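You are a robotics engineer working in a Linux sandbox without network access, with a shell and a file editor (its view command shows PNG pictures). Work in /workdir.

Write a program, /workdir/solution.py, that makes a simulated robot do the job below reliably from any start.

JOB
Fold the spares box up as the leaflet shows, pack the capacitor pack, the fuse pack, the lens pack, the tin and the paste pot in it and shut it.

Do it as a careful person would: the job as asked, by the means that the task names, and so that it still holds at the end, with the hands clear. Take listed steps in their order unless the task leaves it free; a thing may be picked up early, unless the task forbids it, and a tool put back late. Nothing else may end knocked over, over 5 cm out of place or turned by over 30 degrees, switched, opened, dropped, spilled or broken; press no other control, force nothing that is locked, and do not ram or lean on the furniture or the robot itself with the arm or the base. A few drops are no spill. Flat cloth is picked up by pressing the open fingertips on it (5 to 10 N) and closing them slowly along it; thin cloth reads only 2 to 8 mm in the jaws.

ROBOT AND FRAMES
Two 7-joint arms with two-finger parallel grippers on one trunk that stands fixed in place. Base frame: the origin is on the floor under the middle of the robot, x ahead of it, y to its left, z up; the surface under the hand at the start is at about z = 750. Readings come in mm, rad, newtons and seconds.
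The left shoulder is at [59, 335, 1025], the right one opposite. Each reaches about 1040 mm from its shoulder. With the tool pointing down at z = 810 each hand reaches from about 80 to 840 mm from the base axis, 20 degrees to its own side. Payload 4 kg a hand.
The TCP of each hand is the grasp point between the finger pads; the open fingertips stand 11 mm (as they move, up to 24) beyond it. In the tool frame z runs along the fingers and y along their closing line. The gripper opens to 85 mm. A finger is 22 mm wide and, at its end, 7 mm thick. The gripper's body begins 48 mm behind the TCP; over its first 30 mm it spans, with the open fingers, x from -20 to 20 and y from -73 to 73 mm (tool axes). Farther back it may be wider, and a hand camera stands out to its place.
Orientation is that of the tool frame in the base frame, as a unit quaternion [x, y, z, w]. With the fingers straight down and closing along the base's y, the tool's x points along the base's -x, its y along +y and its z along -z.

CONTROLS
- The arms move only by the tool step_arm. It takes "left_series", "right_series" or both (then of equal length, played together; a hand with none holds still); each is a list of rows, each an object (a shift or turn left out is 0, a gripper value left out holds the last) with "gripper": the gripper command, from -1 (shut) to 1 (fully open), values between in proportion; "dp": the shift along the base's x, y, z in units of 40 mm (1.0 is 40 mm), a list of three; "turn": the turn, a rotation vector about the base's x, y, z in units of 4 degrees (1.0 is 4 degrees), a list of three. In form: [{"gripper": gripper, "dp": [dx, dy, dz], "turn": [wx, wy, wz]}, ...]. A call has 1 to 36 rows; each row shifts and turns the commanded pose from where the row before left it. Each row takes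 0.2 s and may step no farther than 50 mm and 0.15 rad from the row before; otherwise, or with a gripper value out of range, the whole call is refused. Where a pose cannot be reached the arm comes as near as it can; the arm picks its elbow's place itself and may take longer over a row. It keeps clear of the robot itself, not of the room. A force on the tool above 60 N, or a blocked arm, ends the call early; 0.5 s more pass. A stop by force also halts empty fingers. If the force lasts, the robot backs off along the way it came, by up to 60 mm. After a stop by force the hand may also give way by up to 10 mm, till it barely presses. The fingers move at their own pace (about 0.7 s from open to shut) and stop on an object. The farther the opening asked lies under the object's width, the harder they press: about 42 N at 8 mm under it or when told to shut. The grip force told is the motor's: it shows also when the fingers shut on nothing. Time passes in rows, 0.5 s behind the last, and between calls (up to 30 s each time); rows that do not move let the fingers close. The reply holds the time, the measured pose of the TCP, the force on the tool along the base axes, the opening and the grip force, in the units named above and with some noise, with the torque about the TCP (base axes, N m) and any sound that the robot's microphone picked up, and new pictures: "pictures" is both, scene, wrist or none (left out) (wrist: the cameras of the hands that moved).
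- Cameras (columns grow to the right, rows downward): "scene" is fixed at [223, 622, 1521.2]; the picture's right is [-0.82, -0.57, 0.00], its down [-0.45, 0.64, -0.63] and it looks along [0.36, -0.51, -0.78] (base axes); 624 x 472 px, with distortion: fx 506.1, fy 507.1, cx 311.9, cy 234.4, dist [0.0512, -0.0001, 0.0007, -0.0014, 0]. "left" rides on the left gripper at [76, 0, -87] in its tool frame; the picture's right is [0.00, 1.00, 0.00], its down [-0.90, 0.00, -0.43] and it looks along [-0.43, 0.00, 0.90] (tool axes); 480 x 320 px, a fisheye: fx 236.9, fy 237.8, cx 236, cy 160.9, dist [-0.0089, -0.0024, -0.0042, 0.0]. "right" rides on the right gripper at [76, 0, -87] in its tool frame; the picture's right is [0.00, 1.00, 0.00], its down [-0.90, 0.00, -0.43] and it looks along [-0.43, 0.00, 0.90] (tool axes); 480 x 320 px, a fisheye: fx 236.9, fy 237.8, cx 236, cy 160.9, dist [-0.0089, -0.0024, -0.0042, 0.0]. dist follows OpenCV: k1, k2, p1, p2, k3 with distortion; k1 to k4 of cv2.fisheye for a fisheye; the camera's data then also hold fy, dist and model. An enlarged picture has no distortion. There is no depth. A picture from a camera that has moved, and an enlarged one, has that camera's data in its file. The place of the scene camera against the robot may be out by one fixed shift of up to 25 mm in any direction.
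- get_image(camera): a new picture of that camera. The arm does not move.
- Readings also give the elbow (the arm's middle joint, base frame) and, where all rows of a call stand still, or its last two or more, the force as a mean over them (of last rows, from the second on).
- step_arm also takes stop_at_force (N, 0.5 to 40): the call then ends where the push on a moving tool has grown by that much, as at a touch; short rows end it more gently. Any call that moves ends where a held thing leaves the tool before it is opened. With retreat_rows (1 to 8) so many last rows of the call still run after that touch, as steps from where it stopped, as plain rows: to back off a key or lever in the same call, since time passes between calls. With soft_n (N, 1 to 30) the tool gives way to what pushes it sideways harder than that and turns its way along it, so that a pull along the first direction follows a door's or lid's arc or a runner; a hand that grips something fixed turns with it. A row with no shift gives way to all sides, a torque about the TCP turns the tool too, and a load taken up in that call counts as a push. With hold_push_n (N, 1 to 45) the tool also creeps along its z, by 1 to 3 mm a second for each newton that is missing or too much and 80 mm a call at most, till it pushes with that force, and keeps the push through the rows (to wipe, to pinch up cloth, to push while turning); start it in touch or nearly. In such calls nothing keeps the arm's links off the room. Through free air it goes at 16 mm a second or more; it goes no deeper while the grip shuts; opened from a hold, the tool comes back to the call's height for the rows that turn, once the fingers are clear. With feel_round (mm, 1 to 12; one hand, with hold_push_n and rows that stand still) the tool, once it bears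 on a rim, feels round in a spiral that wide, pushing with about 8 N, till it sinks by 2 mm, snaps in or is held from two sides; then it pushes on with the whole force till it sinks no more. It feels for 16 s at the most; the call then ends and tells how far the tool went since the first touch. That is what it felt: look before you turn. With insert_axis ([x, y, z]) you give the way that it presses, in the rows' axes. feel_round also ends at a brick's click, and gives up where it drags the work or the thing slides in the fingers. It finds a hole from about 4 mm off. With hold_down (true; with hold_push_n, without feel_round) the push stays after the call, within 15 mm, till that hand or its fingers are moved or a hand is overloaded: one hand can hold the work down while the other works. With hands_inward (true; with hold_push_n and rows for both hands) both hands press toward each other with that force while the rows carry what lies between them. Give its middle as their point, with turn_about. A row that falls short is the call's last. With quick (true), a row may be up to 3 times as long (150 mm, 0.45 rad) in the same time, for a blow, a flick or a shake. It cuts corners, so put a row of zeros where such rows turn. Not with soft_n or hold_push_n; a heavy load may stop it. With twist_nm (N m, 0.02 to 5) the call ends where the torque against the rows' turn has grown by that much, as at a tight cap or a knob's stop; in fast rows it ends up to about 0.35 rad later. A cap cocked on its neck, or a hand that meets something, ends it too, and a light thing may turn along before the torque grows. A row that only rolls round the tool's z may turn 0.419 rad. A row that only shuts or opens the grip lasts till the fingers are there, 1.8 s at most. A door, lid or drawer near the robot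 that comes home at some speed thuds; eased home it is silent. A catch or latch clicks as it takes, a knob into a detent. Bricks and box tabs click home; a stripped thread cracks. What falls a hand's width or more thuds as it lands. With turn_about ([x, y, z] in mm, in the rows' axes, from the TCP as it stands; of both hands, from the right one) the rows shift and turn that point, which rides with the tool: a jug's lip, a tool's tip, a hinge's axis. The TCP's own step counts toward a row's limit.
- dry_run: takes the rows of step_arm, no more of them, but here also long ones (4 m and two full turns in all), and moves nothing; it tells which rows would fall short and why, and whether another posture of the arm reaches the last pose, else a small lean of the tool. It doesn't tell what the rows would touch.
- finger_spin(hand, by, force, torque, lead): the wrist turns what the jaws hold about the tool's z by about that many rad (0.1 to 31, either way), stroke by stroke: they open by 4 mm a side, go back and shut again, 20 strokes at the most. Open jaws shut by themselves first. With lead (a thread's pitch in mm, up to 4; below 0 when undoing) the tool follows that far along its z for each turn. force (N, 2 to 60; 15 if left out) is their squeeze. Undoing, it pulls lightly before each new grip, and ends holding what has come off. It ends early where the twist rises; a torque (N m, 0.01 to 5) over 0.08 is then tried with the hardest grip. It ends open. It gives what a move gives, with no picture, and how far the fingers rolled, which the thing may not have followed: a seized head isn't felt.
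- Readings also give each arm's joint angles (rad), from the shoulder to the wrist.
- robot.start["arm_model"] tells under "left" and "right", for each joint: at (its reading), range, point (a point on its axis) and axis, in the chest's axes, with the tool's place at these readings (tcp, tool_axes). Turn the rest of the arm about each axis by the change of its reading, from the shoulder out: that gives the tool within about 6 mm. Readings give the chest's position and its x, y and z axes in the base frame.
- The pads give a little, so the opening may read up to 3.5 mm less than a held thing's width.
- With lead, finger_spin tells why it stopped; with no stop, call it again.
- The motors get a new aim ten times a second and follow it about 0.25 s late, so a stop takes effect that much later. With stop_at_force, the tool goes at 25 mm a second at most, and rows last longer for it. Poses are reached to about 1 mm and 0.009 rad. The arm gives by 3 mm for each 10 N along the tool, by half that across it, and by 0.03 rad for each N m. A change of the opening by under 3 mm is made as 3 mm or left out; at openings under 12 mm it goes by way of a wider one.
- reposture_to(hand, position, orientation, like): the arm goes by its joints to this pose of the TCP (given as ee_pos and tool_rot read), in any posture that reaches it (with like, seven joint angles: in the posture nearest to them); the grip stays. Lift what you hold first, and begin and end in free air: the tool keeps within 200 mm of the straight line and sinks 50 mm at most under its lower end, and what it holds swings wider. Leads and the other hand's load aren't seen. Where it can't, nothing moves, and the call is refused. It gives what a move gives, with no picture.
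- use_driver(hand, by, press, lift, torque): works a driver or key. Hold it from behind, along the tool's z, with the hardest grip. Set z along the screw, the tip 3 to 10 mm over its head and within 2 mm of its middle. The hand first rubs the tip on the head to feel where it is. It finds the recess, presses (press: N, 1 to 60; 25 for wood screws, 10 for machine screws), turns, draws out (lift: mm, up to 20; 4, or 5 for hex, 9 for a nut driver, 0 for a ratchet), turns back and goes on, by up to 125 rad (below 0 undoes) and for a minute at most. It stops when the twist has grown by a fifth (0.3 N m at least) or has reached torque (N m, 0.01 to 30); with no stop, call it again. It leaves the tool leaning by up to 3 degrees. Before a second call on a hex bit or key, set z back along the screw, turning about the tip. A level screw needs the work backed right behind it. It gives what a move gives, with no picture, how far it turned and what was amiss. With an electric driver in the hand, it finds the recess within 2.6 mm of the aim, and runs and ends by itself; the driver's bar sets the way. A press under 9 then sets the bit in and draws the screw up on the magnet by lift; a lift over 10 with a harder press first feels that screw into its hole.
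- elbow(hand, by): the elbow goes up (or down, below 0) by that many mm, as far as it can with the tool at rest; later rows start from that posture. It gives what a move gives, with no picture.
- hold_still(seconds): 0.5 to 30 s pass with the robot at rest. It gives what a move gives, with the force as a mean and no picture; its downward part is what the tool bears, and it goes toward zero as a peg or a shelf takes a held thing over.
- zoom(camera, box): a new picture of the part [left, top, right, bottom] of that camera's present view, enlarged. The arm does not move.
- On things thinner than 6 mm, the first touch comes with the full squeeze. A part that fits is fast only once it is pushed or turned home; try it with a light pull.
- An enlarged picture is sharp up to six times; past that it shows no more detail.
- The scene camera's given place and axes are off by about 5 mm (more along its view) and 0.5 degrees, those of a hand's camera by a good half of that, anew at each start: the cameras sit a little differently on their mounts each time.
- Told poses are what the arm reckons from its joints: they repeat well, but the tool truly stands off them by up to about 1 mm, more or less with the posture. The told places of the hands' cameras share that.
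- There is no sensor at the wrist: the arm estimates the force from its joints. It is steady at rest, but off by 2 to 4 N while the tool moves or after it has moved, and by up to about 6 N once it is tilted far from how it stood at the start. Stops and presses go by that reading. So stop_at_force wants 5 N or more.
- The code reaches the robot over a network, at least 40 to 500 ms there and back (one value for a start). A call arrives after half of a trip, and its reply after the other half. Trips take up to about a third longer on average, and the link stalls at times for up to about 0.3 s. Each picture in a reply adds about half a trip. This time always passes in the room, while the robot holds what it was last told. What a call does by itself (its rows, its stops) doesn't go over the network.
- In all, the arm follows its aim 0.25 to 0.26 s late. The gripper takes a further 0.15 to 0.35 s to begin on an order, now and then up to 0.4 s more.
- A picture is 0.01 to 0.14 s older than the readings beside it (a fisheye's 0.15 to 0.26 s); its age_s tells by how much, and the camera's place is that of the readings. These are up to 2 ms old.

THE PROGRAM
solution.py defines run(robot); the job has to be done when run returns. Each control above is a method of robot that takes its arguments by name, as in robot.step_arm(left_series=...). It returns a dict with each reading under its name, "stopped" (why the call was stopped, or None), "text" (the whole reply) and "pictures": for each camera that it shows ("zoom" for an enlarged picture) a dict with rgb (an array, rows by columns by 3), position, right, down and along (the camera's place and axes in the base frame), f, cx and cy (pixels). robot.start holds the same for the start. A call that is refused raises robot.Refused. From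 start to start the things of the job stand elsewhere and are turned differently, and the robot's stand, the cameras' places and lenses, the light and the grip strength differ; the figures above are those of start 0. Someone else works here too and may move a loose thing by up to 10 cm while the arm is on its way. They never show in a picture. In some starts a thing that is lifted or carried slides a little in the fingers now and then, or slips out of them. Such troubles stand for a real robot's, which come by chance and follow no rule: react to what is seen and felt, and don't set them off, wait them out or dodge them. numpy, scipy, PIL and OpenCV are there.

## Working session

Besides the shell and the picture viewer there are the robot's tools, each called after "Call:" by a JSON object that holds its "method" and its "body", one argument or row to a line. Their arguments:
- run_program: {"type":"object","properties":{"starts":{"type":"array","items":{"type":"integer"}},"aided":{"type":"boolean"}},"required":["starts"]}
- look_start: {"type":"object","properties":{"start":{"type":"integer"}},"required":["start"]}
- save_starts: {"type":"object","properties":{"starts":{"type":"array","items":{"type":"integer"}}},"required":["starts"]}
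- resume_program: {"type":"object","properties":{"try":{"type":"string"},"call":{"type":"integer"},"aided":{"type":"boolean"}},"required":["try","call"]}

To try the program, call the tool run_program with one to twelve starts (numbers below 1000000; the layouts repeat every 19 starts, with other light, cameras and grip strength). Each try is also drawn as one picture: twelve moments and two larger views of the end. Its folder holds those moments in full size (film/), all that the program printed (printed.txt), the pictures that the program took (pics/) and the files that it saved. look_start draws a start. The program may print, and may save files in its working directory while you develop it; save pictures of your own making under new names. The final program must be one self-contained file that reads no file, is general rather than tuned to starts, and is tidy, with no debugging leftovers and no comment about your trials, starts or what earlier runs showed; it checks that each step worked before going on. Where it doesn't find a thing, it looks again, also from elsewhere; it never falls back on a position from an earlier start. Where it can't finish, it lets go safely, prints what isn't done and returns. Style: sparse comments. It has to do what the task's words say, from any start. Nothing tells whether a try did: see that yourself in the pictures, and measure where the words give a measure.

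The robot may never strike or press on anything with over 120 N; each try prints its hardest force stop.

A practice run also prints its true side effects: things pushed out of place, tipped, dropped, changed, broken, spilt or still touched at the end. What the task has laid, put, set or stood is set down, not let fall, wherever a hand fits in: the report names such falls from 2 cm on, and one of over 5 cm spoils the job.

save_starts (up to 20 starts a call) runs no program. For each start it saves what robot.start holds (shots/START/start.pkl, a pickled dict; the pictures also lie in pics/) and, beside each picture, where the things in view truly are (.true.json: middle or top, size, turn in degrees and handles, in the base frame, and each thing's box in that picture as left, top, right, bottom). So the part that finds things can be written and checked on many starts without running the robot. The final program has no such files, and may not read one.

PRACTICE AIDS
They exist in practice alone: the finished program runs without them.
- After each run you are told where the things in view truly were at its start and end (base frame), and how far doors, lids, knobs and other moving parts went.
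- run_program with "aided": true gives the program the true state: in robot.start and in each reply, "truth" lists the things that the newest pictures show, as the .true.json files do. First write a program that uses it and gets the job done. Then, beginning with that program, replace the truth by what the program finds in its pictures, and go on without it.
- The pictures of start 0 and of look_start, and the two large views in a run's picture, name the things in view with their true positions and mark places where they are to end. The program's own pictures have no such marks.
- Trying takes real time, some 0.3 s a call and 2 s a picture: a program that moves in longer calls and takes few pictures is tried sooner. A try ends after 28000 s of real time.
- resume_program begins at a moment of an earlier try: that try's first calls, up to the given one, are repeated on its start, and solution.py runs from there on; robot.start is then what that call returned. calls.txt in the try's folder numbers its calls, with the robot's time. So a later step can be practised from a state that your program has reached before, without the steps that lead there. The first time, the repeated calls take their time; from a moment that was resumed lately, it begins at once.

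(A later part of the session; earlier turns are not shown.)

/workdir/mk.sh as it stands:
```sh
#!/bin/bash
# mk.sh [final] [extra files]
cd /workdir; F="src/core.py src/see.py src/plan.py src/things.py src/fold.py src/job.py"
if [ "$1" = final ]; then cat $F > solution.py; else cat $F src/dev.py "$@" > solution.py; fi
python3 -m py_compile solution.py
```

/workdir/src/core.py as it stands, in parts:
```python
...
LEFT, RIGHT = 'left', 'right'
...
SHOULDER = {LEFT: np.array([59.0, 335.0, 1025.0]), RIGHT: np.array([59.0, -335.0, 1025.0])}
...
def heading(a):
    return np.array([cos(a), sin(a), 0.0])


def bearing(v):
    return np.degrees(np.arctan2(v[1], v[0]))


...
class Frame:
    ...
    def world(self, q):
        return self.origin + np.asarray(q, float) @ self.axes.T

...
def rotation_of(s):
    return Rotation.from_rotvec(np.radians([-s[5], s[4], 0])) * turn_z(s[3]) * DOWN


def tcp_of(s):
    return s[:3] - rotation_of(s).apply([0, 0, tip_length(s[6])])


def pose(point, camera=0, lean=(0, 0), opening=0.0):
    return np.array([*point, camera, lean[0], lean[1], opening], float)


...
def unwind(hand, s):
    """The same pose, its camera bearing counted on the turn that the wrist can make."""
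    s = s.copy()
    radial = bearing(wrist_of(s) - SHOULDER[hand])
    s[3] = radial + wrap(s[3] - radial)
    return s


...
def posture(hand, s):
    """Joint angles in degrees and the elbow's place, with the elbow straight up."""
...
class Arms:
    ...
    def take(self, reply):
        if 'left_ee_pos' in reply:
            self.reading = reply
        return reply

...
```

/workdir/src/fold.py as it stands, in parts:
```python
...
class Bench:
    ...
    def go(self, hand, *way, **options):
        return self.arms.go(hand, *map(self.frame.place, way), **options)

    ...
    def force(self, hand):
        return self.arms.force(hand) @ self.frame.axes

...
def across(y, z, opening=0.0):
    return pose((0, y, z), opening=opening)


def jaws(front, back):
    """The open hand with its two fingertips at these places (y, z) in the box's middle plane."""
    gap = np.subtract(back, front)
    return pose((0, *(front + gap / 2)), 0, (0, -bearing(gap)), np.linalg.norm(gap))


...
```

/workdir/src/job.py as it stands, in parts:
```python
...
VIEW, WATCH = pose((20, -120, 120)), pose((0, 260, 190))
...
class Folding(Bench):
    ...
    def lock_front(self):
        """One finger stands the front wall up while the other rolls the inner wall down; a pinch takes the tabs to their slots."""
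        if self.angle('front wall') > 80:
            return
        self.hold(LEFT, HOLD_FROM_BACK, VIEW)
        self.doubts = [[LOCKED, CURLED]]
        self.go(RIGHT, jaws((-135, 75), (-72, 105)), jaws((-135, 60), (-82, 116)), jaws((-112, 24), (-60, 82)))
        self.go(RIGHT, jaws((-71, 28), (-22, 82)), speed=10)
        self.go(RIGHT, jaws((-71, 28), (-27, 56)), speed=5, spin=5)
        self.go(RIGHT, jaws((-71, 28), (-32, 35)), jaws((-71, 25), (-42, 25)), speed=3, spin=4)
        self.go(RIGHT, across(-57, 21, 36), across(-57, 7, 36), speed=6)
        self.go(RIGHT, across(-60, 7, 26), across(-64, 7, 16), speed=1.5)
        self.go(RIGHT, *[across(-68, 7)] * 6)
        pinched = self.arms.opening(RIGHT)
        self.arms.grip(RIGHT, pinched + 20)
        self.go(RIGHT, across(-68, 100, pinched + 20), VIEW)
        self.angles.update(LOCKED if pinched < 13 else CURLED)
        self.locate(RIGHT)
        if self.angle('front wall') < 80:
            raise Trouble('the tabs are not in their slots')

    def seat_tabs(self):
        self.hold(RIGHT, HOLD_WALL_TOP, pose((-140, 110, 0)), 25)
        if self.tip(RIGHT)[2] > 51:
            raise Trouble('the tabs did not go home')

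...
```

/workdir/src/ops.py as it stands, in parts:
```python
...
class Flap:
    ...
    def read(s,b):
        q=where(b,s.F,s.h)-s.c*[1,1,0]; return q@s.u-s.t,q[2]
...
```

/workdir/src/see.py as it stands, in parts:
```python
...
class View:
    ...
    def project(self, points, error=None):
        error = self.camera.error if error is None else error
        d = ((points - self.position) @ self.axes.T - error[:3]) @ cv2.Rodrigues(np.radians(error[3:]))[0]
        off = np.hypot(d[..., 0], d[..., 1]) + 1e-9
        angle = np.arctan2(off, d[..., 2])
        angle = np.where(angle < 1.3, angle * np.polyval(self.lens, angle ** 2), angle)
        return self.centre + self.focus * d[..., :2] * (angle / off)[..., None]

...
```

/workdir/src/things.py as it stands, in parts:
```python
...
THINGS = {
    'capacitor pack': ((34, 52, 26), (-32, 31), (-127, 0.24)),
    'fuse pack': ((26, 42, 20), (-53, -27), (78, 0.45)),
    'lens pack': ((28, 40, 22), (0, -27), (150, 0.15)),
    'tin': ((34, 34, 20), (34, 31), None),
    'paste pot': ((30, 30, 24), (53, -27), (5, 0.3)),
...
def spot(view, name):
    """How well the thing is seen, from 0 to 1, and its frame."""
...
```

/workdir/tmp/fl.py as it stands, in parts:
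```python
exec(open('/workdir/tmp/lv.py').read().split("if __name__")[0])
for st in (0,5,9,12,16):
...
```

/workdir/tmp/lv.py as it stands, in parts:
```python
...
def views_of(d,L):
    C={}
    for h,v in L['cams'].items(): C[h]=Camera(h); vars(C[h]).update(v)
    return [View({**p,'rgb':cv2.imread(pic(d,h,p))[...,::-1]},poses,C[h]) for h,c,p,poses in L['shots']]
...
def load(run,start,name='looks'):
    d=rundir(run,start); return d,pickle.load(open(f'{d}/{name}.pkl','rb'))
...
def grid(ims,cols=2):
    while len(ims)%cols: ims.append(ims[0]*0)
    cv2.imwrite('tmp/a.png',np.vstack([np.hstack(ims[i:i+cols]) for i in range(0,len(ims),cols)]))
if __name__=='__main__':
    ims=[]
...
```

Call:
{"method": "resume_program", "body": {
  "try": "042_start9",
  "call": 131,
  "aided": true
}}

```text
start 9: the program ran to its end; ended at 269 s after 34 calls; force stops 0; side effects: spares is still touched; picture: runs/044_start9/film.png
truly, at the start (base frame, mm): spares box middle [425.0, 140.0, 752.0], turned -33.0 degrees; capacitor pack middle [446.0, -188.0, 767.0], turned -65.0 degrees; spares box inside top [426.0, 142.0, 753.0], turned -33.0 degrees; fuse pack middle [281.0, -240.0, 764.0], turned -58.0 degrees; lens pack middle [386.0, -255.0, 765.0], turned -67.0 degrees; tin middle [354.0, -196.0, 764.0], turned -56.0 degrees; paste pot middle [314.0, -301.0, 766.0], turned -56.0 degrees; spares box front wall middle [373.0, 62.0, 752.0], turned to -0.0 degrees (shut 90.0, open 0.0); spares box wall top middle [358.0, 40.0, 752.0], turned to -0.0 degrees (shut 90.0, open 0.0); spares box inner wall middle [344.0, 19.0, 752.0], turned to 0.0 degrees (shut 90.0, open 0.0); spares box right front ear middle [475.0, -9.0, 752.0], turned to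 -0.0 degrees (shut 90.0, open 0.0); spares box left front ear middle [268.0, 128.0, 752.0], turned to 0.0 degrees (shut 90.0, open 0.0); spares box right side middle [528.0, 72.0, 752.0], turned to -0.0 degrees (shut 90.0, open 0.0); spares box left side middle [321.0, 209.0, 752.0], turned to 0.0 degrees (shut 90.0, open 0.0); spares box back wall middle [477.0, 219.0, 752.0], turned to -0.0 degrees (shut 90.0, open 0.0); black parts tray middle [371.0, -227.0, 755.0], turned -62.0 degrees
truly, at the end (base frame, mm): spares box middle [471.0, 89.0, 752.0], turned -9.0 degrees; capacitor pack middle [446.0, -188.0, 767.0], turned -65.0 degrees; spares box inside top [471.0, 90.0, 753.0], turned -9.0 degrees; fuse pack middle [281.0, -240.0, 764.0], turned -58.0 degrees; lens pack middle [386.0, -255.0, 765.0], turned -67.0 degrees; tin middle [354.0, -196.0, 764.0], turned -56.0 degrees; paste pot middle [314.0, -301.0, 766.0], turned -56.0 degrees; spares box back wall middle [486.0, 182.0, 752.0], turned to 0.3 degrees (shut 90.0, open 0.0); spares box left side middle [371.0, 105.0, 774.0], turned to 91.3 degrees (shut 90.0, open 0.0); spares box inner wall middle [460.0, 25.0, 776.0], turned to 100.8 degrees (shut 90.0, open 0.0); spares box wall top middle [459.0, 21.0, 797.0], turned to 78.1 degrees (shut 90.0, open 0.0); spares box front wall middle [459.0, 18.0, 774.0], turned to 89.5 degrees (shut 90.0, open 0.0); spares box left front ear middle [388.0, 33.0, 773.0], turned to 89.6 degrees (shut 90.0, open 0.0); spares box left back ear middle [369.0, 194.0, 774.0], turned to -40.4 degrees (shut 90.0, open 0.0); spares box right side middle [570.0, 72.0, 774.0], turned to 91.6 degrees (shut 90.0, open 0.0); spares box right back ear middle [601.0, 156.0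, 774.0], turned to -40.1 degrees (shut 90.0, open 0.0)
truly, parts that move: spares box front wall turns from 90 (shut) to 0 (open) degrees: -0 at the start, -0 to 90.4 on the way, 89.5 at the end; spares box wall top turns from 90 (shut) to 0 (open) degrees: -0 at the start, -0 to 99.1 on the way, 78.1 at the end; spares box inner wall turns from 90 (shut) to 0 (open) degrees: 0 at the start, 0 to 109.2 on the way, 100.8 at the end; spares box right front ear turns from 90 (shut) to 0 (open) degrees: -0 at the start, -73.8 to 157.2 on the way, 89.6 at the end; spares box left front ear turns from 90 (shut) to 0 (open) degrees: 0 at the start, -74.1 to 151.1 on the way, 89.6 at the end; spares box right side turns from 90 (shut) to 0 (open) degrees: -0 at the start, -0 to 159.3 on the way, 91.6 at the end; spares box left side turns from 90 (shut) to 0 (open) degrees: 0 at the start, 0 to 159.3 on the way, 91.3 at the end; spares box back wall turns from 90 (shut) to 0 (open) degrees: -0 at the start, -0.4 to 0.3 on the way, 0.3 at the end
set [ -0.5 -91.   53.6] w77.6 [ 0.5  1.1 -1.8] hold 36 [50, 56, 30] [-58. -39.  -5.]
(-33, 82) [  0.2 -58.2  55.8] w66.9 [ 0.9 -3.6  0.3] hold 35 [78, 55, 30] [-64. -33. -10.]
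(-34, 56) [ -0.3 -57.7  40.4] w48.8 [-0.4  1.1 -0.1] hold 36 [78, 62, 31] [-48. -45.  -0.]
(-35, 44) [  0.1 -57.9  32.9] w43.2 [ 1.4 -0.8  1.1] hold 35 [78, 74, 36] [-35. -48.   7.]
(-38, 33) [ -0.5 -58.7  28.4] w37.6 [-0.2 -1.6  6.1] hold 35 [79, 66, 58] [ -7. -45.  21.]
(-43, 24) [ -0.4 -61.3  24.9] w28.0 [-1.7  1.8  1.5] hold 34 [86, 75, 69] [ 23. -21.  51.]
low [  0.8 -62.1   7.7] w36.5 [0.9 2.3 1.1] hold 35 [88, 90, 64] [ 22. -22.  48.]
in [ -0.7 -63.    7.3] w19.5 [ 0.3 10.5  1.1] hold 35 [88, 82, 84] [ 21. -22.  47.]
pinch [ -1.  -68.    7.9] w9.1 [0.4 9.9 1.2] hold 35 [90, 71, 109] [ 22. -22.  47.]
end [  19.7 -125.2  119.8] w0.0 [-1.1 -0.1  0.5] hold 35 [90, 78, 101] [ 25. -16.  59.]
```

```bash
cd /workdir && cat > exp/p.py <<'E'
DY=3
PATH=[((-69,28),(-33,82),10),((-69,24),(-34,56),5),((-69,19),(-35,44),3),((-69,18),(-38,33),3),((-70,24),(-43,24),3)]
def extra(self):
    A=self.arms; h=RIGHT; J=lambda:np.degrees(A.reading[h+'_joint angles']).round()
    s=unwind(h,pose(self.frame.world((20,-200,200)),-10,30*heading(bearing(SHOULDER[h]-A.goal[h][:3])))); A.go(h,s); q=posture(h,s)[0]
    q=q*[1,1,1,1,1,-1,1]+[0,0,0,0,-170-q[4],0,-180*np.sign(q[6])]
    A.take(A.robot.reposture_to(hand=h,position=list(tcp_of(s)),orientation=list(rotation_of(s).as_quat()),like=list(np.radians(q))))
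    self.go(h,VIEW); print('flipped',J(),self.force(LEFT))
    self.seat_tabs(); print('after',J())
STATE['extra']=extra
E
./mk.sh exp/resume.py exp/l1.py exp/p.py
```

```text
(no output)
```

Call:
{"method": "resume_program", "body": {
  "try": "042_start9",
  "call": 131,
  "aided": true
}}

```text
start 9: the program ran to its end; ended at 305 s after 47 calls; force stops 0; side effects: spares roll is still touched; picture: runs/045_start9/film.png
truly, at the start (base frame, mm): spares box middle [425.0, 140.0, 752.0], turned -33.0 degrees; capacitor pack middle [446.0, -188.0, 767.0], turned -65.0 degrees; spares box inside top [426.0, 142.0, 753.0], turned -33.0 degrees; fuse pack middle [281.0, -240.0, 764.0], turned -58.0 degrees; lens pack middle [386.0, -255.0, 765.0], turned -67.0 degrees; tin middle [354.0, -196.0, 764.0], turned -56.0 degrees; paste pot middle [314.0, -301.0, 766.0], turned -56.0 degrees; spares box front wall middle [373.0, 62.0, 752.0], turned to -0.0 degrees (shut 90.0, open 0.0); spares box wall top middle [358.0, 40.0, 752.0], turned to -0.0 degrees (shut 90.0, open 0.0); spares box inner wall middle [344.0, 19.0, 752.0], turned to 0.0 degrees (shut 90.0, open 0.0); spares box right front ear middle [475.0, -9.0, 752.0], turned to -0.0 degrees (shut 90.0, open 0.0); spares box left front ear middle [268.0, 128.0, 752.0], turned to 0.0 degrees (shut 90.0, open 0.0); spares box right side middle [528.0, 72.0, 752.0], turned to -0.0 degrees (shut 90.0, open 0.0); spares box left side middle [321.0, 209.0, 752.0], turned to 0.0 degrees (shut 90.0, open 0.0); spares box back wall middle [477.0, 219.0, 752.0], turned to -0.0 degrees (shut 90.0, open 0.0); black parts tray middle [371.0, -227.0, 755.0], turned -62.0 degrees
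truly, at the end (base frame, mm): spares box middle [471.0, 89.0, 752.0], turned -9.0 degrees; capacitor pack middle [446.0, -188.0, 767.0], turned -65.0 degrees; spares box inside top [471.0, 91.0, 753.0], turned -9.0 degrees; fuse pack middle [281.0, -240.0, 764.0], turned -58.0 degrees; tin middle [354.0, -196.0, 764.0], turned -56.0 degrees; paste pot middle [314.0, -301.0, 766.0], turned -56.0 degrees; spares box wall top middle [460.0, 22.0, 797.0], turned to 80.8 degrees (shut 90.0, open 0.0); spares box inner wall middle [460.0, 26.0, 775.0], turned to 98.2 degrees (shut 90.0, open 0.0); spares box front wall middle [459.0, 19.0, 774.0], turned to 90.6 degrees (shut 90.0, open 0.0); spares box left back ear middle [369.0, 195.0, 774.0], turned to -40.4 degrees (shut 90.0, open 0.0); spares box left front ear middle [388.0, 34.0, 773.0], turned to 90.0 degrees (shut 90.0, open 0.0); spares box left lid wing middle [389.0, 291.0, 752.0], turned to 0.1 degrees (shut 90.0, open 0.0); spares box left side middle [371.0, 106.0, 774.0], turned to 91.3 degrees (shut 90.0, open 0.0); spares box right side middle [570.0, 73.0, 774.0], turned to 91.6 degrees (shut 90.0, open 0.0); spares box back wall middle [486.0, 182.0, 752.0], turned to 0.2 degrees (shut 90.0, open 0.0); spares box lid middle [501.0, 270.0, 752.0], turned to -0.3 degrees (shut 90.0, open 0.0)
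truly, parts that move: spares box front wall turns from 90 (shut) to 0 (open) degrees: -0 at the start, -0 to 90.6 on the way, 90.6 at the end; spares box wall top turns from 90 (shut) to 0 (open) degrees: -0 at the start, -0 to 94.9 on the way, 80.8 at the end; spares box inner wall turns from 90 (shut) to 0 (open) degrees: 0 at the start, 0 to 108.9 on the way, 98.2 at the end; spares box right front ear turns from 90 (shut) to 0 (open) degrees: -0 at the start, -0 to 90 on the way, 90 at the end; spares box left front ear turns from 90 (shut) to 0 (open) degrees: 0 at the start, 0 to 90 on the way, 90 at the end; spares box right side turns from 90 (shut) to 0 (open) degrees: -0 at the start, -0 to 91.6 on the way, 91.6 at the end; spares box left side turns from 90 (shut) to 0 (open) degrees: 0 at the start, 0 to 91.4 on the way, 91.3 at the end; spares box back wall turns from 90 (shut) to 0 (open) degrees: -0 at the start, -0 to 0.3 on the way, 0.2 at the end
set [  0.5 -83.8  53.2] w77.6 [ 1.1  1.2 -1.6] hold 35 [50, 56, 30] [-58. -38.  -6.]
(-33, 82) [  0.3 -52.3  56.2] w66.9 [ 0.2 -7.   2.7] hold 35 [90, 55, 30] [-65. -32. -11.]
(-34, 56) [  0.4 -53.3  41.5] w49.3 [-0.2 -6.2  4.9] hold 34 [90, 55, 30] [-49. -44.  -1.]
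(-35, 44) [  0.5 -53.5  33.3] w42.9 [ 1.2 -6.3  4.4] hold 34 [90, 66, 32] [-35. -47.   6.]
(-38, 33) [  0.3 -54.3  26. ] w36.8 [ 0.4 -5.4  3.4] hold 35 [90, 81, 39] [ -8. -44.  20.]
(-43, 24) [ -0.  -57.9  22.9] w28.5 [-0.8 -3.6 -0.4] hold 35 [90, 94, 45] [ 23. -21.  51.]
low [  0.1 -55.1   8.1] w36.8 [0.6 1.6 1.4] hold 35 [88, 95, 46] [ 22. -22.  49.]
in [ -0.2 -61.8   5.8] w21.1 [-1.5  2.6 -1.9] hold 35 [88, 85, 79] [ 21. -22.  48.]
pinch [ -0.2 -67.6   7.1] w9.1 [-2.5 -0.   0.2] hold 35 [90, 71, 109] [ 21. -21.  48.]
end [  20.3 -118.8  120.2] w0.0 [-0.5  1.1  0.6] hold 35 [90, 79, 100] [ 26. -17.  60.]
flipped [  17.   40.  -33.   86. -157.  -61.  116.] [ 2.6  2.4 35.5]
after [ 29.  39.  -9. 101. -11.  30. -35.]
```

```bash
cd /workdir && python3 - <<'E'
p='src/job.py'; s=open(p).read()
old=s[s.index("        self.go(RIGHT, jaws((-71, 28), (-22, 82)), speed=10)"):s.index("        self.go(RIGHT, across(-57, 21, 36)")]
new='''        self.go(RIGHT, jaws((-69, 28), (-33, 82)), speed=10)
        self.go(RIGHT, jaws((-69, 24), (-34, 56)), speed=5, spin=5)
        self.go(RIGHT, jaws((-69, 19), (-35, 44)), jaws((-69, 18), (-38, 33)), jaws((-70, 24), (-43, 24)), speed=3, spin=5)
'''
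s=s.replace(old,new); open(p,'w').write(s)
E
./mk.sh; grep -n " i[0-9]* c" runs/042_start12/out.txt | sed -n 8,13p; cat > tmp/iv.py <<'E'
exec(open('/workdir/tmp/lv.py').read().split("if __name__")[0])
ims=[]
for a in sys.argv[1:]:
    run,start,i=map(int,a.split(':')); d,D=load(run,start,'items')
    for v in views_of(d,D[i])[:2]:
        im=cv2.resize(np.uint8(v.rgb[...,::-1].clip(0,255)),None,fx=1.6,fy=1.6,interpolation=cv2.INTER_CUBIC)
        for n in THINGS:
            q,f=spot(v,n); P=v.project(f.world((0,0,3.5+THINGS[n][0][2])))*1.6
            if q>0.25: cv2.putText(im,'%s %.2f'%(n[:3],q),(int(P[0]),int(P[1])),0,0.45,(0,255,0),1); cv2.circle(im,(int(P[0]),int(P[1])),2,(0,0,255),-1)
        ims.append(im)
grid(ims)
E
python3 tmp/iv.py 42:12:9 42:12:8
```

```text
88:   i7 c336 cap 0.00  | fus 0.00  | len 0.00  | tin 0.94 -0,-0 | pas 0.84 -0,-1
90:   i8 c351 cap 0.73 1,-0 | fus 0.67 2,2 | len 0.39 19,-13 | tin 0.65 2,1 | pas 0.01 
92:   i9 c355 cap 0.00  | fus 0.14  | len 0.06  | tin 0.12  | pas 0.35 25,14
94:   i10 c362 cap 0.00  | fus 0.22  | len 0.00  | tin 0.19  | pas 0.81 -1,1
95:   i11 c365 cap 0.00  | fus 0.00  | len 0.00  | tin 0.14  | pas 0.91 -1,0
97:   i12 c380 cap 0.68 1,-1 | fus 0.74 1,-0 | len 0.86 1,-0 | tin 0.75 1,-1 | pas 0.94 -0,1
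```

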